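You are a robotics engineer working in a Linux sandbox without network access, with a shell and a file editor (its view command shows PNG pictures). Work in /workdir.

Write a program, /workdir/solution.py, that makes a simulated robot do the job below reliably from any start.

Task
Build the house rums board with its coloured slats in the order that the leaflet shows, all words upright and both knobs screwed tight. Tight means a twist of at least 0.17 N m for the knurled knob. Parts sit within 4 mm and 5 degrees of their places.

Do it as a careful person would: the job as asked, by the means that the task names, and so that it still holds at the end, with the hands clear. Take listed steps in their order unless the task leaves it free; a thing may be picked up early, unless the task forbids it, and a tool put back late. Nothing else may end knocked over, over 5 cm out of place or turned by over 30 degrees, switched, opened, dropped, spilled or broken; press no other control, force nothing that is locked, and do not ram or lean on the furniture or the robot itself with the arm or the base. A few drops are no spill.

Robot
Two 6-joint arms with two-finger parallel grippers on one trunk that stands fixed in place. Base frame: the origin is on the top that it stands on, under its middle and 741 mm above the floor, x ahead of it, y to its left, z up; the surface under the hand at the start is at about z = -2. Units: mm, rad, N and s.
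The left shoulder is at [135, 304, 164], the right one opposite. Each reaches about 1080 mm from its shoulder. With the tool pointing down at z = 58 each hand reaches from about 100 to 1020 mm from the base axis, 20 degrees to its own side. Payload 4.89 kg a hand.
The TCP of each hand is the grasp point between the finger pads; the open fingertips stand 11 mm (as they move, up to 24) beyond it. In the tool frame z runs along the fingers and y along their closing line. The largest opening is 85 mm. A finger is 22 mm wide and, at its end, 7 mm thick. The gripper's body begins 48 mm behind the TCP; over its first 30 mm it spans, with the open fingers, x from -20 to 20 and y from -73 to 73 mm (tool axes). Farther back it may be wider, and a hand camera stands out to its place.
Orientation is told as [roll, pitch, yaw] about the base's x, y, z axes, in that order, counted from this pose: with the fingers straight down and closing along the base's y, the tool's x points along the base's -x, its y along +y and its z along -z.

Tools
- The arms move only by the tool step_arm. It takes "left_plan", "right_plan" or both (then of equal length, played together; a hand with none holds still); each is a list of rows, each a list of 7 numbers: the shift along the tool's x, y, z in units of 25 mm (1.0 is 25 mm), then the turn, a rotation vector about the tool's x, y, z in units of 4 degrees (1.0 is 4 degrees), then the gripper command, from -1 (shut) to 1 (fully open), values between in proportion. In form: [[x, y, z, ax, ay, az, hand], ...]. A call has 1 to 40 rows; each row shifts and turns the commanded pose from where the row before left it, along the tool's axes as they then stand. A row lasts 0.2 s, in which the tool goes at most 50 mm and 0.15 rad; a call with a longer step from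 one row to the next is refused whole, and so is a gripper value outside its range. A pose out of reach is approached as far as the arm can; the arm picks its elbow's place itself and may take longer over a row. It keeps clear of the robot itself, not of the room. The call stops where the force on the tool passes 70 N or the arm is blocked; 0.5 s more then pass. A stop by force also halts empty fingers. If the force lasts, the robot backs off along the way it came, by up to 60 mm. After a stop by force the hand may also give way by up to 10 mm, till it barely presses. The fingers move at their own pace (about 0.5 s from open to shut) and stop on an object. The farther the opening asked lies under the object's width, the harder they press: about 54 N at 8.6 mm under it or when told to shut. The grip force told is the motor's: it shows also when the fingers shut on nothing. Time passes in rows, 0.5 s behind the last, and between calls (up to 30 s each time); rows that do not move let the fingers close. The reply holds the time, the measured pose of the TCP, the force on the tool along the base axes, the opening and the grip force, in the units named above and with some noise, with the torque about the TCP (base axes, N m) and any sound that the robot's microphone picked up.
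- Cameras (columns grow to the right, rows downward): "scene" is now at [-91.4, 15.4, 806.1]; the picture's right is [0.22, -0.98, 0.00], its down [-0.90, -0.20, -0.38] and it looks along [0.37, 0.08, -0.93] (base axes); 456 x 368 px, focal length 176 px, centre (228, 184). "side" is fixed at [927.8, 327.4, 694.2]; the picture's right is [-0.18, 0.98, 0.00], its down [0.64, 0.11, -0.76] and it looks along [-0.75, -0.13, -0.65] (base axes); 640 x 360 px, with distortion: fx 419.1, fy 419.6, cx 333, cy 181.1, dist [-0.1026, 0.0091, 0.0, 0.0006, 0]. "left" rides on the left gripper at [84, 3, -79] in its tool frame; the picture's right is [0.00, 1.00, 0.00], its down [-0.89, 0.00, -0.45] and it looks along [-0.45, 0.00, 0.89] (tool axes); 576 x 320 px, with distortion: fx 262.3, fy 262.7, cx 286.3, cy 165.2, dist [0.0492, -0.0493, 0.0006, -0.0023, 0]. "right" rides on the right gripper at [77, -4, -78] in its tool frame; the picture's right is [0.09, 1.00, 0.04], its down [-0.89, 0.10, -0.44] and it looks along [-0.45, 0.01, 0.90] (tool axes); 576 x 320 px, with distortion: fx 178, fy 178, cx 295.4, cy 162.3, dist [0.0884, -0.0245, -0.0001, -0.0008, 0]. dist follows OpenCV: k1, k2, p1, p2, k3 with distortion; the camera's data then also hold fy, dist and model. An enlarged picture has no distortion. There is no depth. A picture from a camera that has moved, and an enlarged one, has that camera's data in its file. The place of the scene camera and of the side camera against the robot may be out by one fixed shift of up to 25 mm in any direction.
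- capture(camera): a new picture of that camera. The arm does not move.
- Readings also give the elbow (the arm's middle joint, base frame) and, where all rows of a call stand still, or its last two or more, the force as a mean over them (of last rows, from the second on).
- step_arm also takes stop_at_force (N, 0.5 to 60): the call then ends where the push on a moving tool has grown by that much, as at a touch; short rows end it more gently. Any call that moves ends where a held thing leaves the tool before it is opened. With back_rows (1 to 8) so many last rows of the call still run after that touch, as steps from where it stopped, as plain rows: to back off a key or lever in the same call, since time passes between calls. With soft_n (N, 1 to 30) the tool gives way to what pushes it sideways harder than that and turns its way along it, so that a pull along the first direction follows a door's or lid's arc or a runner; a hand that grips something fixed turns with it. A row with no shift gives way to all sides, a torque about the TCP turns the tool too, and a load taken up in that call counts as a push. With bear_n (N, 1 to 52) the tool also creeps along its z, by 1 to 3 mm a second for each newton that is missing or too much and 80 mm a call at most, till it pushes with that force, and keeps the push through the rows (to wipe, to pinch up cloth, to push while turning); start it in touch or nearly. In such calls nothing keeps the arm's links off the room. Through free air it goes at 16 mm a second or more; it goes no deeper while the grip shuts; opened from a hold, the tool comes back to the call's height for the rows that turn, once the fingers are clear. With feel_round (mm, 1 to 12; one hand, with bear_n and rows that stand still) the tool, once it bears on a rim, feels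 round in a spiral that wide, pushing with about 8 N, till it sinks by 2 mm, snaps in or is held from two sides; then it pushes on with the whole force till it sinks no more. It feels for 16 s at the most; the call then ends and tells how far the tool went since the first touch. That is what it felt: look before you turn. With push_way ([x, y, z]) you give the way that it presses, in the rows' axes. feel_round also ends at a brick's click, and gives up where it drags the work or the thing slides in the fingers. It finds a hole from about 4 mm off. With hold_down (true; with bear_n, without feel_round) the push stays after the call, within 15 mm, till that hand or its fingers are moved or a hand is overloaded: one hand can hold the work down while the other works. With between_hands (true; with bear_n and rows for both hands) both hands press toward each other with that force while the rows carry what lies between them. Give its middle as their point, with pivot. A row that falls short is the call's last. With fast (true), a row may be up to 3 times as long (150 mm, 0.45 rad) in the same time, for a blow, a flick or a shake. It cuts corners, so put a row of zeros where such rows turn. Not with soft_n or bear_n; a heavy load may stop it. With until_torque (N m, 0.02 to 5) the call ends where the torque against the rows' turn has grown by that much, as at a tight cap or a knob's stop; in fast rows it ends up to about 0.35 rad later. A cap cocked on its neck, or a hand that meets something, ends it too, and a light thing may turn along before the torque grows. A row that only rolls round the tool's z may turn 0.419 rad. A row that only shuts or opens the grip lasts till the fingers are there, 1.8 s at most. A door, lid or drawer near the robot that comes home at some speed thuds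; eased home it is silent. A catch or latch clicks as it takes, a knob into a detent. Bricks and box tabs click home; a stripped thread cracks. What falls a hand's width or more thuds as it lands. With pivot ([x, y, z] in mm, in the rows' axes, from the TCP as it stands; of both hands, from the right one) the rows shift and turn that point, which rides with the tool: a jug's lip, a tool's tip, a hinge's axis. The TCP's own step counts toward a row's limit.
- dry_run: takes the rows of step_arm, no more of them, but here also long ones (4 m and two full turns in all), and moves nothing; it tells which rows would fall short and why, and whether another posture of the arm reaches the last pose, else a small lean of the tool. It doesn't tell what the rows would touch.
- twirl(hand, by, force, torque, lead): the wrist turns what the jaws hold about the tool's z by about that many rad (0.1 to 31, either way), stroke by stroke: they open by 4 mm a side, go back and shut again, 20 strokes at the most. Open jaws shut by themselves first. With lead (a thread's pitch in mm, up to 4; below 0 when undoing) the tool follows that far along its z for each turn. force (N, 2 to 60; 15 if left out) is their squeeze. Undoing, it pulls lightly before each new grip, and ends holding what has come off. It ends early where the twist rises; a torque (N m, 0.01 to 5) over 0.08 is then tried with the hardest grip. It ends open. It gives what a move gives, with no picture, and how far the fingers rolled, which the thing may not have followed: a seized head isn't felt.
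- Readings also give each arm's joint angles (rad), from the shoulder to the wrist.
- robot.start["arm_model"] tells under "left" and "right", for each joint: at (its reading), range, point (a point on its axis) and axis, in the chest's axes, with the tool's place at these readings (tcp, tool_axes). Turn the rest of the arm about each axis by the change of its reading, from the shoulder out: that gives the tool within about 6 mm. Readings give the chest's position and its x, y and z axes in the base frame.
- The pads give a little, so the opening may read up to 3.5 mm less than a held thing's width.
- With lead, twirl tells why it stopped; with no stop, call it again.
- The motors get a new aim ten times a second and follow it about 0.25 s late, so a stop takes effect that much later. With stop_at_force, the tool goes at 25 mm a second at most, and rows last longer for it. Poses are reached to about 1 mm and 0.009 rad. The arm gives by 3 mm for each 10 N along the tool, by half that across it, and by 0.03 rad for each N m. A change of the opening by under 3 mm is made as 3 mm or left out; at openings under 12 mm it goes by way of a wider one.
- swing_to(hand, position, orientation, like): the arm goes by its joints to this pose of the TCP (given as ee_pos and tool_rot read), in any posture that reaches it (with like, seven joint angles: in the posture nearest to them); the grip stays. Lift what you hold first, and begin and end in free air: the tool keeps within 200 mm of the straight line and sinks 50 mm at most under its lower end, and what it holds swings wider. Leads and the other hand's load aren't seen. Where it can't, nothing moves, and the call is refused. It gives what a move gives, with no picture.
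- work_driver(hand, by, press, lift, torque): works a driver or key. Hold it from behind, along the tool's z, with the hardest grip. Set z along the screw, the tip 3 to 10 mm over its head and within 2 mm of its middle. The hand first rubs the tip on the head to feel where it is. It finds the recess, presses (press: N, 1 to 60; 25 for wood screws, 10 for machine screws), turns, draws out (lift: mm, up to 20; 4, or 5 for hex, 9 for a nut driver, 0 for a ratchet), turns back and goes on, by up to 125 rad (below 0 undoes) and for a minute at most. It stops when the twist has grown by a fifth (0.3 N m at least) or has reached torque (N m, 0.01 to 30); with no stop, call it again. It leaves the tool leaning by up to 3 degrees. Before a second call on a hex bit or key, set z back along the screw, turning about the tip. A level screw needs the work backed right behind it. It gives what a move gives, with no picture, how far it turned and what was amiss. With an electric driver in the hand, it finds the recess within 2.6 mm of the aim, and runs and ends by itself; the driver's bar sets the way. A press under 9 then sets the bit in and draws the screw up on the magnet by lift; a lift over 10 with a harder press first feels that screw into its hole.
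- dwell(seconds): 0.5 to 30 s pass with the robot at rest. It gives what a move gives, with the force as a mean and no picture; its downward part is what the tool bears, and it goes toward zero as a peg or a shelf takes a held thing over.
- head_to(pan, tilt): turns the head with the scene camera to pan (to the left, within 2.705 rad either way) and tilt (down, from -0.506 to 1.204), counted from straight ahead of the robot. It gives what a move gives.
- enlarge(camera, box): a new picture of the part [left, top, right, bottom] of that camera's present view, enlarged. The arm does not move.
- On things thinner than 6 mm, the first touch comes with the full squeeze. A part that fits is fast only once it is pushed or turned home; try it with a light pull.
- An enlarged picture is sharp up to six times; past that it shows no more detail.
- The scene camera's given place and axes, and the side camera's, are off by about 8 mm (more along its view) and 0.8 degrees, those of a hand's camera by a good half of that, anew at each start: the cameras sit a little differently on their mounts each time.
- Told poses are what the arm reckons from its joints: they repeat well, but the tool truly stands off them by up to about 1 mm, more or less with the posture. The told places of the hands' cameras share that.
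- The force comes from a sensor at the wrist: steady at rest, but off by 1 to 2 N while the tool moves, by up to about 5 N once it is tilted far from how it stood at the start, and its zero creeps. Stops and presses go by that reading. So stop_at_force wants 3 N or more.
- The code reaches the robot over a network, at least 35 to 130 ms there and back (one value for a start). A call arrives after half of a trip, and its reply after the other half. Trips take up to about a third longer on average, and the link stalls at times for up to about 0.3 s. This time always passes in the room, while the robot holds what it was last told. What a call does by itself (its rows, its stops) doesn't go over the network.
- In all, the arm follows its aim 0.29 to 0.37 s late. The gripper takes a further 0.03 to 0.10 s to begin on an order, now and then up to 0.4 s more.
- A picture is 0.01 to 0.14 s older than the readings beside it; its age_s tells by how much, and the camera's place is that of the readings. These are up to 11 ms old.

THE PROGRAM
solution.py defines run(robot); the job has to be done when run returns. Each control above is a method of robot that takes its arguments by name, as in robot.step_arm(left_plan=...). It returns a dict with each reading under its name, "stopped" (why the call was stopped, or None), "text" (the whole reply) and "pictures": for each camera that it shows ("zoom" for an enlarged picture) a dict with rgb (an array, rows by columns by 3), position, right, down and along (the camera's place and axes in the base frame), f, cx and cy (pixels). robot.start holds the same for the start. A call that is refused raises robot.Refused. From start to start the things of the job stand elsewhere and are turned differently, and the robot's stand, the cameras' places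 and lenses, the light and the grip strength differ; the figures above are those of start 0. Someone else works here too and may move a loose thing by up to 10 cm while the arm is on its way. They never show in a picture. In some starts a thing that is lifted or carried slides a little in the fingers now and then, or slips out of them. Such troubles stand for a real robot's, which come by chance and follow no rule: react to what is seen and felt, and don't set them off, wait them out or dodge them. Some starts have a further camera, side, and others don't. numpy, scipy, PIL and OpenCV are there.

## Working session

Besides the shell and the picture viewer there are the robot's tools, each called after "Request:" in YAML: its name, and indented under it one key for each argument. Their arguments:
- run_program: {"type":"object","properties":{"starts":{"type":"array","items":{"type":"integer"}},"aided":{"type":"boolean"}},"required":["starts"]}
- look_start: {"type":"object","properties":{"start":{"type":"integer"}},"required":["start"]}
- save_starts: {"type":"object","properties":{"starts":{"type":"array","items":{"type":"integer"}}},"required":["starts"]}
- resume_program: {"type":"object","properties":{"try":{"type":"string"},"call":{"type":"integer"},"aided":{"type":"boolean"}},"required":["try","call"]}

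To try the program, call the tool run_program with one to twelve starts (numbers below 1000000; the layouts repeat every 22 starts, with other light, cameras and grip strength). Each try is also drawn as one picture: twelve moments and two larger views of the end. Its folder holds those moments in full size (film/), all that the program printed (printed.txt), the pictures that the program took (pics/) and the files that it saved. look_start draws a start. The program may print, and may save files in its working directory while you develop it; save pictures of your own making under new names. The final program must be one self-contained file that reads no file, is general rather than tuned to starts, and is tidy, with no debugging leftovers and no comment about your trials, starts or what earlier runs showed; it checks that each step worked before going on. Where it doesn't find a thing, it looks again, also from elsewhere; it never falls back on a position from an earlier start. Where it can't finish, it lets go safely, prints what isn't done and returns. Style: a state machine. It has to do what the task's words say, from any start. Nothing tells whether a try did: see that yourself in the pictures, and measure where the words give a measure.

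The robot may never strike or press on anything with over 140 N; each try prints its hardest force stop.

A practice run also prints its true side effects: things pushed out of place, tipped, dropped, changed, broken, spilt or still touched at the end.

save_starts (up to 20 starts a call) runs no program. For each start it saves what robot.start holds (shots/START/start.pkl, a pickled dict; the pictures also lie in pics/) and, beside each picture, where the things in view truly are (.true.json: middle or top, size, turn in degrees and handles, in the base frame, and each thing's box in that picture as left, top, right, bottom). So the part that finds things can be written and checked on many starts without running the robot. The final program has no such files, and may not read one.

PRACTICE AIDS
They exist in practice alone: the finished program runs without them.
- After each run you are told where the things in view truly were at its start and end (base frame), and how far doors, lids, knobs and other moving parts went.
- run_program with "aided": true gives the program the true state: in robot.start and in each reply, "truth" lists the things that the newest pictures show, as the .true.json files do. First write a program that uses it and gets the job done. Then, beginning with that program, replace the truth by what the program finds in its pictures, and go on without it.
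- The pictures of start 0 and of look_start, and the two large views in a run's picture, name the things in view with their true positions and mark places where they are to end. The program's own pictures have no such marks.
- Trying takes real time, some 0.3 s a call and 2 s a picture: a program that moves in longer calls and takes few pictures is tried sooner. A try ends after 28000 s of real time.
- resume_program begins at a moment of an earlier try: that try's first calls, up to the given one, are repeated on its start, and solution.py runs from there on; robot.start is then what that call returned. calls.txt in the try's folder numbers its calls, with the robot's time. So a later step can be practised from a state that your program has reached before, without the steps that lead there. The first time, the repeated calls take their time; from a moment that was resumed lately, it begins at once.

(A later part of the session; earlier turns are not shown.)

```bash
cd /workdir && wc -l dev/src/*.py && cat dev/build.sh dev/ed.py dev/h_debug.py
```

```text
  123 dev/src/10_geometry.py
  152 dev/src/20_parts.py
  154 dev/src/30_camera.py
  139 dev/src/40_fit.py
  164 dev/src/50_bench.py
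  216 dev/src/60_arm.py
  125 dev/src/70_steps.py
  484 dev/src/80_job.py
 1557 total
#!/bin/bash
cd /workdir; cat dev/src/*.py "$@" > solution.py; python3 -m pyflakes solution.py 2>/dev/null; python3 -m py_compile solution.py
def sub(f,a,b):
    f='/workdir/dev/src/'+f+'.py' if '/' not in f else f
    s=open(f).read(); assert s.count(a)==1,(f,s.count(a),a); open(f,'w').write(s.replace(a,b))
def between(f,a,b,new):
    f='/workdir/dev/src/'+f+'.py' if '/' not in f else f
    s=open(f).read(); i=s.index(a); j=s.index(b,i) if b else len(s); open(f,'w').write(s[:i]+new+s[j:])


# ===== debug harness =====
import pickle, time, traceback
np.set_printoptions(precision=1, suppress=True, linewidth=220)
class Spy:
    def __init__(s, r): s.r = r; s.start = r.start; s.Refused = r.Refused; s.T = []; s.n = 0; s.t = 0; s.log = open('log.txt', 'w')
    def __getattr__(s, name):
        f = getattr(s.r, name)
        def call(**k):
            s.n += 1; r = f(**k); s.t = r.get('time', s.t)
            if name in ('capture', 'enlarge'): s.T = r.get('truth') or []
            side = k.get('hand') or ('left' if 'left_plan' in k else 'right')
            if name in ('step_arm', 'twirl', 'dwell', 'swing_to') or name == 'dry_run' and 'short' in r['text']:
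                extra = [l[:170] for l in r['text'].split('\n') if not l.startswith(('left_', 'right_', 'time', 'chest', 'head', 'left joints', 'right joints'))][:3]
                L('   #%d %s %s' % (s.n, name, side[0]), {a: b for a, b in k.items() if 'plan' not in a and a != 'hand'} or '', *([r[side + '_' + x] for x in ('ee_pos', 'tool_rot', 'force', 'moment', 'width')] if side + '_width' in r else []), *extra)
            return r
        return call
def L(*a): print(*a, file=SPY.log, flush=True)
NAMES = dict(post='grooved', slat=' slat', knob='knob', rail='rail', foot='foot')
def miss(part):
    ts = [t for t in SPY.T if NAMES.get(part.name, part.name) in t['name']]
    if not ts: return ''
    t = min(ts, key=lambda t: length(part.middle - t['centre']))
    return 'ERR %s yaw %.1f tilt est %.1f true %s %s' % (part.pose.R.T @ (part.middle - t['centre']), np.degrees(wrap(2 * (part.pose.yaw - np.radians(t['yaw']))) / 2), np.degrees(np.arccos(np.clip(part.pose.R[2, 2], -1, 1))), t['tilt'], t['name'][:4])
SHOTS = []
def shot(self, data, _f=Camera._picture):
    p = _f(self, data)
    if JOB.__dict__.get('bench'):
        B = JOB.bench
        SHOTS.append(dict(n=SPY.n, cam=self.name, state=STATE[0], png=cv2.imencode('.png', p.rgb)[1], position=p.told.p, right=p.told.R[:, 0], down=p.told.R[:, 1], along=p.told.R[:, 2], f=p.focal[0], fy=p.focal[1], cx=p.centre[0], cy=p.centre[1], dist=p.distortion,
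            covers=[(b.inward.p, b.inward.R, b.half) for b in p.covers], error=self.error.copy(), truth=SPY.T, size=B.size[0], table=B.table, tools=[(a.pose.p, a.pose.R, a.width) for a in JOB.arms],
            parts=[(q.pose.p, q.pose.R, q.size[0], q in B.missing, getattr(q.holder, 'name', None) or getattr(q.holder, 'side', None)) for q in B.parts]))
    return p
Camera._picture = shot
DEPTH = [0]
def wrap_fit(name):
    f = getattr(Bench, name)
    def g(self, part, *a, **k):
        before = part.pose; DEPTH[0] += 1
        try: r = f(self, part, *a, **k)
        finally: DEPTH[0] -= 1
        if not DEPTH[0]:
            d = before.inverse() @ part.pose
            L('  ', name, part.name, '%.2f' % r, 'moved', d.p, np.degrees(turn_vector(d.R)), miss(part))
        return r
    setattr(Bench, name, g)
for _n in ('refine', 'search'): wrap_fit(_n)
def lose(self, part, _f=Bench.lose):
    if isinstance(part.holder, Arm):
        SPY.capture(camera='scene'); ts = [t for t in SPY.T if NAMES.get(part.name, part.name) in t['name']]
        msg = 'DROP', part.name, 'from', part.middle.round(), [(t['centre'], t['yaw'], t['tilt']) for t in ts if t['tilt'] > 3 or len(ts) < 3]; L(*msg); print(*msg)
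    _f(self, part)
Bench.lose = lose
STATE = ['']
def wrap_state(name):
    f = getattr(Job, name)
    def g(self):
        STATE[0] = name + (' ' + self.step.name if self.step else ''); L('==', STATE[0], 'call', SPY.n, 't %.0f' % SPY.t)
        try: return f(self)
        except Exception as e:
            L('!!', repr(e)); print(SPY.n, STATE[0], end=' '); raise
    setattr(Job, name, g)
for _n in STATES if 'STATES' in dir() else 'find_foot calibrate_hand calibrate_head set_down survey read choose locate look_around approach grasp carry insert screw tighten release check inspect finish recover give_up hand_over'.split():
    if hasattr(Job, _n): wrap_state(_n)
def run(robot):
    global SPY, JOB
    SPY = Spy(robot); t0 = time.time(); JOB = Job.__new__(Job)
    try:
        JOB.__init__(SPY); JOB.run()
    except Setback: pass
    except Exception: print(traceback.format_exc()[-900:]); L(traceback.format_exc())
    finally:
        print('calls', SPY.n, 't %.0f real %.0f cpu %.0f' % (SPY.t, time.time() - t0, time.process_time()))
        pickle.dump(SHOTS, open('shots.pkl', 'wb'))
```

```bash
cd /workdir && cat dev/src/0*.py dev/src/10*.py dev/src/20*.py dev/src/30*.py
```

```text
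"""Builds the house rums board: two posts, five slats in the leaflet's order, the rail, two knobs.

Every part is a small solid model whose edges are matched to the pictures. The head camera gives
the rough places, the hand cameras the exact ones. One arm works at a time while the other stands
upright, out of the way. The job itself is the state machine in class Job. Units: mm, rad, N.
"""
import itertools
from collections import namedtuple
from contextlib import suppress

import cv2
import numpy as np
from scipy import ndimage
from scipy.optimize import linear_sum_assignment
from scipy.spatial.transform import Rotation

# ------------------------------------------------------------------------------------ geometry

X, Y, Z = np.eye(3)
DOWN = np.diag([-1.0, 1.0, -1.0])       # the tool's axes with the fingers straight down


def first(items):
    return items[0]


def turn(vector):
    return Rotation.from_rotvec(vector).as_matrix()


def turn_vector(matrix):
    return Rotation.from_matrix(matrix).as_rotvec()


def heading(angle):
    return np.array([np.cos(angle), np.sin(angle), 0.0])


def wrap(angle):
    return (angle + np.pi) % (2 * np.pi) - np.pi


def length(vectors):
    return np.linalg.norm(vectors, axis=-1)


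def unit(vectors):
    return vectors / np.maximum(length(vectors), 1e-9)[..., None]


def level(vector):
    return vector * [1, 1, 0]


class Pose:
    """A place p and axes R (columns). pose @ other chains poses, pose(points) maps points."""

    def __init__(self, p=(0, 0, 0), R=np.eye(3)):
        self.p, self.R = np.array(p, float), np.array(R, float)

    def __matmul__(self, other):
        return Pose(self(other.p), self.R @ other.R)

    def __call__(self, points):
        return np.asarray(points, float) @ self.R.T + self.p

    def inverse(self):
        return Pose(-self.R.T @ self.p, self.R.T)

    def shifted(self, vector):
        return Pose(self.p + vector, self.R)

    def turned(self, vector, about):
        rotation = turn(vector)
        return Pose(about + rotation @ (self.p - about), rotation @ self.R)

    def toward(self, other, share):
        return Pose(self.p + share * (other.p - self.p),
                    self.R @ turn(share * turn_vector(self.R.T @ other.R)))

    def angle_to(self, other):
        return length(turn_vector(self.R.T @ other.R))

    @property
    def yaw(self):
        return np.arctan2(self.R[1, 0], self.R[0, 0])


def upright(place, yaw=0.0):
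    return Pose(place, turn(yaw * Z))


def fingers_down(place, yaw=0.0, lean=0.0):
    """A pose of the tool. It leans about the line along which the fingers close."""
    return Pose(place, turn(yaw * Z) @ turn(lean * Y) @ DOWN)


class Box:
    """A solid block between two corners, given in the axes of a pose."""

    def __init__(self, pose, low, high):
        low, high = np.array(low, float), np.array(high, float)
        self.inward = (pose @ Pose((low + high) / 2)).inverse()
        self.half = abs(high - low) / 2

    @property
    def corners(self):
        return self.inward.inverse()(self.half * list(itertools.product((-1, 1), repeat=3)))

    def distance(self, points):
        beyond = abs(self.inward(points)) - self.half
        return length(np.maximum(beyond, 0)) + np.minimum(beyond.max(-1), 0)

    def hides(self, points, eye):
        """Which of the points the block hides from the eye; those on its near faces stay seen."""
        start = self.inward(eye)
        ray = self.inward(points) - start
        ray[abs(ray) < 1e-9] = 1e-9
        a, b = (0.15 - self.half - start) / ray, (self.half - 0.15 - start) / ray
        enter, leave = np.minimum(a, b).max(-1), np.maximum(a, b).min(-1)
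        return (enter < leave) & (enter < 1) & (leave > 0)


# --------------------------------------------------------------------------------------- parts
# Measures of a kit of size 1. A part's origin is the middle of its underside.

FOOT_HEIGHT, SOCKET_PLACE, SOCKET_FLOOR = 41.1, 83.8, 7.6
POST_HEIGHT, STUD_TOP, STUD_PLACE = 182.0, 221.0, -4.2
SLAT_LENGTH, SLAT_THICKNESS, SLAT_HEIGHT = 156.7, 7.0, 29.3
SLOT_PITCH, SLOT_FLOOR, POST_PITCH = 43.0, 6.5, 71.0
RAIL_HEIGHT, KNOB_HEIGHT, KNOB_WIDTH = 29.3, 18.8, 24.0


def rectangle(x_size, y_size, z, x=0.0, y=0.0):
    signs = np.array([(-1, -1, 0), (1, -1, 0), (1, 1, 0), (-1, 1, 0), (-1, -1, 0)])
    return signs * [x_size / 2, y_size / 2, 0] + [x, y, z]


def circle(radius, z, x=0.0, count=16):
    return np.array([radius * heading(angle) + [x, 0, z] for angle in np.linspace(0, 2 * np.pi, count + 1)])


def prism(top):
    """The edges of the body under a closed outline."""
    return [top, level(top), *np.stack([top, level(top)], 1)[1:]]


def block(x_size, y_size, z_size):
    return (-x_size / 2, -y_size / 2, 0), (x_size / 2, y_size / 2, z_size)


class Shape:
    """A model: blocks that fill it, points along its sharp edges, and its round bodies."""

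    def __init__(self, blocks, lines, rounds=()):
        self.blocks, self.rounds = np.array(blocks, float), [np.vstack(rings) for rings in rounds]
        self.points, self.tangents = self.dotted(lines)
        every = np.vstack([self.blocks.reshape(-1, 3), *self.rounds])
        self.low, self.high = every.min(0), every.max(0)

    @staticmethod
    def dotted(lines):
        points, tangents = [np.zeros((0, 3))], [np.zeros((0, 3))]
        for line in lines:
            for a, b in itertools.pairwise(np.array(line, float)):
                count = int(np.clip(length(b - a) / 2.5, 1, 30))
                points.append(a + np.outer(np.arange(count) + 0.5, b - a) / count)
                tangents.append(np.tile(unit(b - a), (count, 1)))
        return np.vstack(points), np.vstack(tangents)


def board_shape(size, marks=()):
    return Shape([block(*size)], [*prism(rectangle(*size)), *marks])


def post_shape():
    """The groove faces +x and widens at the top."""
    def section(groove, floor, z):
        half = [(-11.5, 10.75), (11.5, 10.75), (11.5, groove), (floor, groove)]
        return np.array([(x, y, z) for x, y in half] + [(x, -y, z) for x, y in half[::-1]] + [(*half[0], z)])

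    bottom, neck, top = section(4.1, 3.5, 0), section(4.1, 3.5, POST_HEIGHT - 10), section(6.2, 2.3, POST_HEIGHT)
    edges = [(bottom[index], (neck if index in (2, 5) else top)[index]) for index in (0, 1, 2, 5, 6, 7)]
    blocks = [(bottom[7], (2.3, *top[0, 1:])), ((-11.5, 4.1, 0), top[1]), ((-11.5, -4.1, 0), top[6])]
    stud = [circle(radius, z, STUD_PLACE) for radius, z in ((2.85, POST_HEIGHT), (2.85, STUD_TOP - 1), (2, STUD_TOP))]
    return Shape(blocks, [bottom, top, *edges], [stud])


def knob_shape():
    dome = [circle(12.25 * np.cos(angle), 13.8 + (KNOB_HEIGHT - 14.8) * np.sin(angle), count=40)
            for angle in np.linspace(0, 1.4, 6)]
    return Shape([block(15, 15, 13.8)], [dome[0]], [[circle(11.8, 2.7, count=40), *dome]])


FOOT = board_shape((244.8, 94.0, FOOT_HEIGHT),
                   [rectangle(24.5, 22.5, FOOT_HEIGHT, side * SOCKET_PLACE) for side in (-1, 1)])
RAIL = board_shape((207.4, 25.4, RAIL_HEIGHT),
                   [circle(5.3, RAIL_HEIGHT, side * (SOCKET_PLACE - STUD_PLACE)) for side in (-1, 1)])
SLAT = board_shape((SLAT_LENGTH, SLAT_THICKNESS, SLAT_HEIGHT))
SLAT_BLOCK = board_shape((176.2, 211.4, 15.5))
POST_BLOCK = board_shape((70.5, 137.0, 35.2))
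POST, KNOB = post_shape(), knob_shape()

# The leaflet leans back. SHEET maps its printed side, from the middle of the lower edge on.
SHEET = Pose(R=turn(np.radians(61) * X))
LEAFLET = Shape([((-210, 0, -4), (210, 303, 0))], [rectangle(420, 303, 0, 0, 151.5), rectangle(137, 52, 0, 125.5, 46)])

# The rims of the open finger pads as the hand's camera sees them, in the tool's axes.
PAD_RIMS = np.array([[(-8, 42.5, 9.2), (8, 42.5, 9.2)], [(11, 43, 6.85), (11, 48.5, 6.85)],
                     [(13.4, 42.5, 4), (13.4, 42.5, -22)], [(-9.75, 42.5, 4), (-9.75, 42.5, -22)]])
PADS = Shape([block(1, 1, 1)], [*PAD_RIMS, *PAD_RIMS * [1, -1, 1]])


class Part:
    """A thing on the table. It moves with its holder, which is another part or an arm."""

    def __init__(self, name, shape, size, pose=Pose(), holder=None):
        self.name, self.shape, self.size = name, shape, size
        self.local, self.holder = pose, holder

    @property
    def pose(self):
        return self.holder.pose @ self.local if self.holder else self.local

    @pose.setter
    def pose(self, pose):
        self.local = self.holder.pose.inverse() @ pose if self.holder else pose

    def give_to(self, holder):
        pose, self.holder = self.pose, holder
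        self.pose = pose

    def at(self, points):
        return self.pose(self.size * points)

    @property
    def middle(self):
        return self.at((self.shape.low + self.shape.high) / 2)

    @property
    def hull(self):
        return Box(self.pose, self.size * self.shape.low, self.size * self.shape.high)

    @property
    def corners(self):
        return self.hull.corners

    @property
    def solids(self):
        return [Box(self.pose, low, high) for low, high in self.size * self.shape.blocks]

    @property
    def skin(self):
        """Some points all over the part, in its own axes."""
        return self.size * self.shape.points[::5]

    def outline(self, picture):
        """Points and tangents, in the model's axes, of the edges and of the round bodies' rims."""
        rims = []
        for body in self.shape.rounds:
            order = cv2.convexHull(picture.project(self.at(body)).astype(np.float32), returnPoints=False).ravel()
            rims.append(body[[*order, order[0]]])
        points, tangents = Shape.dotted(rims)
        return np.vstack([self.shape.points, points]), np.vstack([self.shape.tangents, tangents])

    def freedom(self, spread, frame=None):
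        """For a fit: the part may shift and turn, in the frame's axes, by about these six amounts."""
        frame = frame or Pose(self.middle)
        relative = frame.inverse() @ self.pose

        def apply(values):
            self.pose = frame @ Pose(values[:3], turn(values[3:])) @ relative
        return apply, spread


# ------------------------------------------------------------------------------------ pictures

def sample(image, pixels):
    """The image's values at pixel places of any shape (..., 2); zero outside."""
    pixels = np.asarray(pixels, np.float32) - np.float32(0.5)
    grid = pixels.reshape(pixels.shape[0], -1, 2)
    values = cv2.remap(image, grid, None, cv2.INTER_LINEAR)
    return values.reshape(pixels.shape[:-1] + image.shape[2:])


def shades(rgb, blur):
    """Logarithmic lightness, warmth and greenness: their steps don't depend on the light."""
    red, green, blue = cv2.split(np.log(cv2.GaussianBlur(rgb.astype(np.float32), (0, 0), blur) + 14))
    return cv2.merge([(red + green + blue) / 3, red - blue, green - (red + blue) / 2])


def camera_pose(data):
    axes = np.column_stack([data["right"], data["down"], data["along"]])
    return Pose(data["position"], Rotation.from_matrix(axes).as_matrix())


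class Picture:
    """A picture with its lens and place. error is the camera's own six numbers of misplacement."""

    def __init__(self, data, error, covers=()):
        self.rgb = np.ascontiguousarray(data["rgb"])
        self.size = np.array(self.rgb.shape[1::-1])
        self.told = camera_pose(data)
        self.error = error
        self.covers = list(covers)
        self.focal = np.array([data["f"], data.get("fy", data["f"])])
        self.centre = np.array([data["cx"], data["cy"]])
        self.distortion = data.get("dist")
        self._slopes = None

    @property
    def pose(self):
        return self.told @ Pose(self.error[:3], turn(self.error[3:]))

    def shift(self, vector):
        """Corrects the camera's place, for all of its pictures."""
        self.error[:3] += self.told.R.T @ vector

    def project(self, points):
        local = self.pose.inverse()(points)
        flat = local[..., :2] / np.maximum(local[..., 2:], 1.0)
        if self.distortion is not None:
            k1, k2, p1, p2, k3 = self.distortion
            widest = 1.1 * length(self.size / 2 / self.focal)
            x, y = np.moveaxis(flat / np.maximum(length(flat) / widest, 1)[..., None], -1, 0)
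            r = x * x + y * y
            flat = flat * (1 + r * (k1 + r * (k2 + r * k3)))[..., None] + np.stack(
                [2 * p1 * x * y + p2 * (r + 2 * x * x), p1 * (r + 2 * y * y) + 2 * p2 * x * y], -1)
        return self.centre + self.focal * flat

    def pixels_per_mm(self, points):
        return self.focal[0] / np.maximum(self.pose.inverse()(points)[..., 2], 1.0)

    def shows(self, points, solids=(), margin=4):
        pixels = self.project(points)
        seen = ((pixels > margin) & (pixels < self.size - margin)).all(-1)
        for solid in itertools.chain(self.covers, solids):
            seen &= ~solid.hides(points, self.pose.p)
        return seen

    @property
    def slopes(self):
        """Gradients of the shades along the columns and the rows."""
        if self._slopes is None:
            image = shades(self.rgb, 0.9)
            image[..., 1:] = 1.6 * cv2.GaussianBlur(image[..., 1:], (0, 0), 0.9)
            self._slopes = [cv2.Sobel(image, -1, *axis, scale=1 / 8) for axis in ((1, 0), (0, 1))]
        return self._slopes

    def shades_at(self, points):
        return sample(shades(self.rgb, 0.6), self.project(points))

    def shade_of(self, points):
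        return np.median(self.shades_at(points), 0)


class Camera:
    """The head's camera, or that of an arm."""

    def __init__(self, robot, name, arm=None):
        self.robot, self.name, self.arm = robot, name, arm
        self.error = np.zeros(6)
        self.data = robot.capture(camera=name)["pictures"][name]
        self.mount = arm.pose.inverse() @ camera_pose(self.data) if arm else None

    def _picture(self, data):
        return Picture(data, self.error, self.arm.hand_solids() if self.arm else ())

    def capture(self):
        self.data = self.robot.capture(camera=self.name)["pictures"][self.name]
        return self._picture(self.data)

    def _frame(self, points, margin, most):
        """The corners of the part of the present view that holds the points."""
        view = Picture(self.data, self.error)
        if self.arm:
            view.told = self.arm.pose @ self.mount
        pixels = np.clip(view.project(points), 0, view.size)
        border = margin * view.pixels_per_mm(points).mean()
        low, high = pixels.min(0) - border, pixels.max(0) + border
        half = view.size / 2 * np.clip(((high - low) / view.size).max(), 1 / most, 1)
        middle = np.clip((low + high) / 2, half, view.size - half)
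        return middle - half, middle + half

    def _enlarge(self, low, high):
        box = [float(value) for value in (*low, *high)]
        return self.robot.enlarge(camera=self.name, box=box)["pictures"]["zoom"]

    def close_up(self, points, margin=10.0):
        """A picture enlarged so that it just holds the points, with a margin in mm."""
        low, high = self._frame(points, margin, 6)
        if high[0] - low[0] > 0.85 * self.data["rgb"].shape[1]:
            return self.capture()
        return self._picture(self._enlarge(low, high))

    def finger_view(self):
        """A picture of the open fingers, placed in the tool's axes."""
        view = self.close_up(self.arm.pose(PADS.points))
        view.told, view.covers = self.arm.pose.inverse() @ view.told, []
        return view

    def mosaic(self, points):
        """One large picture of the points, joined from four enlarged ones."""
        whole = self.capture()
        low, high = self._frame(points, 0, 3)
        zoom = 1.9 * whole.size[0] / (high - low)[0]
        size = tuple(int(value) for value in zoom * (high - low))
        data = dict(self.data, f=zoom * whole.focal[0])
        data["cx"], data["cy"] = zoom * (whole.centre - low)

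        def laid_out(source, image):
            k = data["f"] / source["f"]
            shift = [data[c] - 0.5 - k * (source[c] - 0.5) for c in ("cx", "cy")]
            matrix = np.array([[k, 0, shift[0]], [0, k, shift[1]]])
            return cv2.warpAffine(image.astype(np.float32), matrix, size, borderMode=cv2.BORDER_REPLICATE)

        backdrop = laid_out(self.data, whole.rgb)
        total, weights = 1e-3 * backdrop, 1e-3
        for corner in itertools.product((0, 0.47), repeat=2):
            start = low + corner * (high - low)
            tile = self._enlarge(start, start + 0.53 * (high - low))
            inner = np.pad(np.ones(np.array(tile["rgb"].shape[:2]) - 4), 2)
            weight = laid_out(tile, np.minimum(ndimage.distance_transform_edt(inner), 30))[..., None]
            image = laid_out(tile, tile["rgb"])
            light, own = (cv2.blur((part + 5) * (weight > 0), (81, 81)) + 1e-3 for part in (backdrop, image))
            total, weights = total + weight * image * light / own, weights + weight
        return self._picture(dict(data, rgb=np.clip(total / weights, 0, 255).astype(np.uint8)))

cat: 'dev/src/0*.py': No such file or directory
```

```bash
cd /workdir && cat dev/src/40*.py dev/src/50*.py
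```

```text
# ------------------------------------------------------------------- matching models to pictures

GRAIN = 0.012           # slope of the shades that noise and wood grain stay under


def numbers_freedom(array, spread):
    """For a fit: the array's numbers may change by about these amounts."""
    start = array.copy()

    def apply(values):
        array[:] = start + values
    return apply, spread


class Match:
    """The edges that a picture shows near those points of a part's outline that are in view."""

    def __init__(self, part, picture, solids, reach):
        self.part, self.picture = part, picture
        points, tangents = part.outline(picture)
        facing = ~np.any([solid.hides(part.at(points), picture.pose.p) for solid in part.solids], 0)
        seen = facing & picture.shows(part.at(points), solids)
        self.facing, self.points = facing.sum(), points[seen]
        self.pixels = picture.project(part.at(self.points))
        along = unit(picture.project(part.at(self.points + 0.1 * tangents[seen])) - self.pixels)
        self.normals = along @ np.array([[0, 1], [-1, 0]])
        scale = np.median(picture.pixels_per_mm(part.at(points)))
        self.tolerance = np.clip(0.5 * scale, 1.5, 4)
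        self.reach = int(np.clip(reach * scale, 2.7 * self.tolerance, 40))
        self.noise = np.hypot(0.4, 0.15 * picture.pixels_per_mm(part.at(self.points)))
        self.offsets, self.merits = np.zeros((2, len(self.points), 4))
        if len(self.points):
            self._find_edges(along)

    def _find_edges(self, along):
        steps = np.arange(-self.reach - 1, self.reach + 2)
        places = (self.pixels[:, None, None] + steps[:, None, None] * self.normals[:, None, None]
                  + np.array([-2, 0, 2])[:, None] * along[:, None, None])
        slopes = np.stack([sample(slope, places).mean(2) for slope in self.picture.slopes], -1)
        across, lengthwise = (length(np.einsum("nsck,nk->nsc", slopes, way)) for way in (self.normals, along))
        before, here, after = across[:, :-2], across[:, 1:-1], across[:, 2:]
        offsets = steps[1:-1] + (after - before) / np.maximum(4 * here - 2 * before - 2 * after, 1e-9)
        merits = ((here > before) & (here >= after)) * here ** 2 / (here ** 2 + GRAIN ** 2 + 3 * lengthwise[:, 1:-1] ** 2)
        merits *= np.sqrt(here / (here.max(1, keepdims=True) + 1e-9))
        best = np.argsort(-merits, 1)[:, :4]
        self.offsets = np.clip(np.take_along_axis(offsets, best, 1), -99, 99)
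        self.merits = np.take_along_axis(merits, best, 1)

    def shifts(self):
        """How far the points have moved across the outline since they were matched, in pixels."""
        return ((self.picture.project(self.part.at(self.points)) - self.pixels) * self.normals).sum(-1)

    @property
    def hits(self):
        """How many of the points lie on an edge."""
        return (self.merits * np.exp(-(self.offsets / self.tolerance) ** 2 / 2)).max(1).sum()


def fit(parts, pictures, freedoms, others=(), reaches=(6, 3, 2)):
    """Changes what is free till the parts' outlines lie on the pictures' edges. Reaches are in mm."""
    spread = np.concatenate([spread for _, spread in freedoms]).astype(float)
    splits = np.cumsum([len(spread) for _, spread in freedoms])[:-1]
    basis = np.diag(spread)[:, spread > 0]

    def apply(values):
        for (change, _), own in zip(freedoms, np.split(basis @ values, splits)):
            change(own)

    def shifts(values):
        apply(values)
        return np.concatenate([match.shifts() for match in matches])

    units = np.eye(basis.shape[1])
    values = np.zeros(len(units))
    for reach in reaches:
        solids = [solid for part in {*parts, *others} for solid in part.solids]
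        matches = [Match(part, picture, solids, reach) for part in parts for picture in pictures]
        offsets, merits = (np.vstack([getattr(match, name) for match in matches]) for name in ("offsets", "merits"))
        widest = np.concatenate([np.full(len(match.points), match.reach / 2) for match in matches])
        noise = np.concatenate([match.noise for match in matches])
        # Points on one edge share their errors, so a match counts as a dozen measures at most.
        worth = np.concatenate([np.full(len(match.points), 12 / max(len(match.points), 100)) for match in matches])
        rates = np.column_stack([shifts(values + 0.01 * way) / 0.01 for way in units])
        step = np.zeros(len(units))
        for share in np.linspace(1, 0, 10):
            blur = widest ** share * (2 * noise) ** (1 - share)
            pulls = merits * np.exp(-((offsets - (rates @ step)[:, None]) / blur[:, None]) ** 2 / 2)
            pull = pulls.sum(1) + 1e-9
            weighted = rates.T * worth * pull / (pull + 0.2) / (blur / 2) ** 2
            step = np.linalg.solve(weighted @ rates + units, weighted @ ((pulls * offsets).sum(1) / pull) - values)
        values += step
        apply(values)


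def finger_depth(views):
    """By how much the camera sees its hand's fingers too far along the tool."""
    pads, tries = Part("pads", PADS, np.ones(1)), []
    for depth in range(-24, 25, 6):
        pads.pose = Pose(depth * Z)
        fit([pads], views, [pads.freedom((0, 0, 5, 0, 0, 0))], reaches=(3, 2, 1))
        tries.append((sum(Match(pads, view, [], 0).hits for view in views), pads.pose.p[2]))
    return max(tries)[1]


def scan(part, picture, plane, extent, cell, poses, solids=()):
    """Slides the part's edges that lie in a plane over it. Returns the best (score, pose) pairs."""
    half = np.round(np.array(extent) / cell).astype(int)
    columns, rows = np.meshgrid(np.arange(-half[0], half[0] + 1), np.arange(-half[1], half[1] + 1))
    places = plane(cell * np.stack([columns, rows, 0 * rows], -1))
    pixels = picture.project(places)
    image = sample(shades(picture.rgb, np.clip(0.6 * cell * picture.pixels_per_mm(plane.p), 0.7, 9)), pixels)
    open_view = np.ones(picture.rgb.shape[:2], np.float32)
    for solid in itertools.chain(picture.covers, solids):
        if picture.pose.inverse()(solid.corners)[:, 2].min() > 5:
            cv2.fillConvexPoly(open_view, cv2.convexHull(picture.project(solid.corners).astype(np.int32)), 0)
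    inside = ndimage.binary_erosion(sample(open_view, pixels) > 0.99, iterations=2)
    a, b = (cv2.Sobel(image, -1, *axis, scale=1 / 8) * np.float32([0.8, 1.6, 1.6]) for axis in ((1, 0), (0, 1)))
    energy = (a * a + b * b).sum(-1) + (2.5 * GRAIN) ** 2
    fields = [(inside * field.sum(-1) / energy).astype(np.float32) for field in (b * b - a * a, -2 * a * b)]
    best, which = np.full(rows.shape, -1.0), np.zeros(rows.shape, int)
    for index, pose in enumerate(poses):
        relative = plane.inverse() @ pose
        points, tangents = relative(part.size * part.shape.points), part.shape.tangents @ relative.R.T
        flat = (abs(points[:, 2]) < 1) & (abs(tangents[:, 2]) < 0.5)
        cells = np.round(points[flat, :2] / cell).astype(int)
        low = np.minimum(cells.min(0), 0)
        angles = 2 * np.arctan2(tangents[flat, 1], tangents[flat, 0])
        score = 0
        for field, weights in zip(fields, (np.cos(angles), np.sin(angles))):
            kernel = np.zeros((np.maximum(cells.max(0), 0) - low + 1)[::-1], np.float32)
            np.add.at(kernel, tuple((cells - low).T[::-1]), weights / len(cells))
            score = score + cv2.filter2D(field, -1, kernel, anchor=(-low).tolist(), borderType=cv2.BORDER_CONSTANT)
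        which[score > best] = index
        best = np.maximum(best, score)
    peaks = np.flatnonzero(best == ndimage.maximum_filter(best, 7))
    peaks = peaks[np.argsort(-best.flat[peaks])[:6]]
    return [(best.flat[peak], poses[which.flat[peak]].shifted(places.reshape(-1, 3)[peak] - plane.p)) for peak in peaks]


# ------------------------------------------------------------------------------ the table's map

WORK_MIDDLE, WORK_EXTENT = np.array([300.0, 0.0, 0.0]), (420, 620)
ON_TABLE = (6, 6, 0, 0, 0, 0.06)     # how a thing that stands on the table may differ from a guess
LEAST_SUPPORT = 0.5
NEARBY = (250, 250)                 # the region in which a thing that was moved is looked for
MAST = [Box(Pose(), (-25, -25, 0), (25, 25, 320)), Box(Pose(), (-50, -50, 0), (50, 50, 15)),
        Box(Pose(300 * Z, turn(-0.25 * Y)), (-25, -35, 0), (25, 35, 550))]

# Where the leaflet draws the slats, from the lowest up: in steps 3 to 7, and in the finished board.
SLATS_IN_STEPS = [(49.5, 216.8, 0), (150.5, 222.8, 0), (-151.5, 141.3, 0), (-51, 147.5, 0), (50, 153.5, 0)]
SLATS_IN_RESULT = [(-26.5, 36 + 7.7 * row, 0) for row in range(5)]


def pair_colours(wanted, offered):
    """For each wanted shade the index of the offered one like it, whatever the light on the two sets."""
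    sets = [(np.array(own) - np.mean(own, 0)) * (0.7, 0.7, 1) for own in (wanted, offered)]
    wanted, offered = (own / np.sqrt((own ** 2).sum(1).mean()) for own in sets)
    return linear_sum_assignment(((wanted[:, None] - offered) ** 2).sum(-1))[1].tolist()


class Bench:
    """What is known of the table and the things on it."""

    def __init__(self):
        self.size, self.table = np.ones(1), 0.0
        self.leaflet = Part("leaflet", LEAFLET, np.ones(1))
        self.foot, self.rail = Part("foot", FOOT, self.size), Part("rail", RAIL, self.size)
        self.slat_block = Part("slat block", SLAT_BLOCK, self.size)
        self.post_block = Part("post block", POST_BLOCK, self.size)
        self.slats = [Part("slat", SLAT, self.size, holder=self.slat_block) for _ in range(5)]
        self.posts = [Part("post", POST, self.size, holder=self.post_block) for _ in range(2)]
        self.knobs = [Part("knob", KNOB, self.size) for _ in range(2)]
        self.parts = [self.leaflet, self.foot, self.slat_block, self.post_block, self.rail,
                      *self.slats, *self.posts, *self.knobs]
        self.missing = []

    def forget(self):
        """Starts from a packed kit whose things are still to be found."""
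        for index, slat in enumerate(self.slats):
            slat.local = Pose(self.size * (0, (index - 2) * SLOT_PITCH, SLOT_FLOOR))
        for index, post in enumerate(self.posts):
            post.local = Pose(self.size * (0, (index - 0.5) * POST_PITCH, SOCKET_FLOOR))
        self.missing = [part for part in self.parts if not part.holder]

    def lose(self, part):
        part.give_to(None)
        self.missing.append(part)

    def with_riders(self, part):
        return [part, *(rider for rider in self.parts if rider.holder is part)]

    def landmarks(self, part):
        """What shows where a part is. Of the board these are foot and posts; the rest has too much play."""
        return [own for own in self.with_riders(part) if part is not self.foot or own.shape in (FOOT, POST)]

    def known(self, but=()):
        return [part for part in self.parts if not (part in self.missing or part.holder in self.missing or part in but)]

    def solids(self, but=()):
        return [solid for part in self.known(but) for solid in part.solids]

    def gaps(self, centres, radii, but=()):
        """How far each of the balls is from the nearest thing."""
        return np.min([box.distance(centres) for box in MAST + [part.hull for part in self.known(but)]], 0) - radii

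    def free_places(self, part):
        """Poses in which the part could stand on the table, well within both arms' reach."""
        spots = np.array(list(itertools.product(range(160, 500, 20), range(-300, 301, 20), [self.table])))
        spots = spots[length(abs(spots) - (60, 420, 0)) > 290]
        room = np.minimum(self.gaps(spots, 0, [part]), self.gaps(spots + 150 * Z, 30, [part]))
        places = []
        for _ in range(3):
            spot = spots[np.argmax(room)]
            room[length(spots - spot) < 90] = 0
            places += [upright(spot, yaw) for yaw in np.radians(range(0, 360, 45))]
        return places

    def support(self, parts, picture, share=0.15):
        """How well the picture bears out the parts' places, from 0 to 1. It must show that share of them."""
        solids = self.solids(parts) + [solid for part in parts for solid in part.solids]
        matches = [Match(part, picture, solids, 0) for part in parts]
        hits, seen, facing = np.sum([(match.hits, len(match.points), match.facing) for match in matches], 0)
        return hits / max(seen, share * facing, 1)

    def refine(self, part, pictures, spread=ON_TABLE, reaches=(6, 3, 2), frame=None, also=()):
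        """Fits a part with all that rides on it. Returns the support of the first picture."""
        group = self.landmarks(part)
        fit(group, pictures, [part.freedom(spread, frame), *also], self.known(), reaches)
        return self.support(group, pictures[0])

    def stands_out(self, part, picture):
        """How far the part's hue differs from that of the table round it."""
        inside = np.linspace(part.middle, part.corners, 11)[:8].reshape(-1, 3)
        around = level(part.middle) + circle(length(part.corners[0] - part.middle) + 20, self.table, count=24)
        return np.median(length((picture.shades_at(inside) - picture.shade_of(around))[:, 1:]))

    def search(self, part, picture, middle=WORK_MIDDLE, extent=WORK_EXTENT, guesses=()):
        """Sets a loose part to the best of the guesses and the places in a region. Returns its support there."""
        best = (0, part.pose)
        for part.pose in guesses:
            best = max(best, (self.refine(part, [picture]) + 0.05, part.pose), key=first)
        others = self.solids(self.with_riders(part))
        yaws = [0] if part.shape is KNOB else np.radians(np.arange(-90, 90, 2.5))
        poses = [upright(level(middle) + self.table * Z, best[1].yaw + yaw) for yaw in yaws]
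        plane = Pose(poses[0].p + part.size * part.shape.blocks[0, 1, 2] * Z)
        for _, part.pose in scan(part, picture, plane, extent, 1.5 if part.shape is KNOB else 2.5, poses, others):
            self.refine(part, [picture], reaches=(6, 5, 3, 2))
            support = self.support(self.landmarks(part), picture, 0.45)
            free = all(solid.distance(part.middle) > 0 for solid in others)
            if support > best[0] and free and self.stands_out(part, picture) > (0.25 if part.shape is KNOB else 0.08):
                best = (support, part.pose)
        support, part.pose = best
        return support

    def find(self, part, picture, *region, guesses=()):
        former = part.pose
        if self.search(part, picture, *region, guesses=guesses) < LEAST_SUPPORT:
            part.pose = former
            return False
        self.missing = [other for other in self.missing if other is not part]
        return True

    def track(self, part, picture):
        """Finds a thing where it was, or near there if it has been moved."""
        return self.find(part, picture, part.pose.p, NEARBY, guesses=[part.pose])

    def find_size(self, picture):
        """Sets the kit's size to what the foot seems to have in the picture."""
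        tries = []
        for self.size[:] in (0.93, 1.0, 1.07):
            self.search(self.foot, picture)
            support = self.refine(self.foot, [picture], reaches=(10, 6, 3), also=[numbers_freedom(self.size, [0.04])])
            tries.append((support, self.size[0]))
        self.size[:] = max(tries)[1]

    def find_leaflet(self, camera):
        """Returns a close-up of the leaflet, or None."""
        leaflet, view = self.leaflet, camera.capture()
        planes = [upright((x, 0, self.table), yaw) @ SHEET
                  for x in range(340, 860, 35) for yaw in np.radians(range(-130, -49, 8))]
        hits = [hit for plane in planes for hit in scan(leaflet, view, plane @ Pose(150 * Y), (750, 400), 7, [plane])]
        leaflet.pose = max(hits, key=first)[1]
        fit([leaflet], [view], [leaflet.freedom((20, 20, 20, 0, 0, 0.08))], reaches=(20, 12, 8))
        view = camera.close_up(leaflet.corners)
        fit([leaflet], [view], [leaflet.freedom((10, 10, 10, 0.03, 0.03, 0.04))], reaches=(8, 5, 3))
        if self.support([leaflet], view, 0.5) < 0.7:
            return None
        eye = view.pose.p
        stretch = (eye[2] - self.table) / (eye[2] - leaflet.pose.p[2])      # it stands on the table
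        leaflet.pose = Pose(eye + stretch * (leaflet.pose.p - eye), leaflet.pose.R)
        leaflet.size *= stretch
        self.missing = [other for other in self.missing if other is not leaflet]
        return view

    def drawn_shades(self, picture, places):
        stroke = np.linspace((-10, 1.9, 0), (10, -1.9, 0), 15)
        return [picture.shade_of(self.leaflet.at(stroke + place)) for place in places]

    def slat_shades(self, picture):
        ridge = np.linspace((-70, 0, SLAT_HEIGHT), (70, 0, SLAT_HEIGHT), 41)
        return [picture.shade_of(slat.at(ridge)) for slat in self.slats]
```

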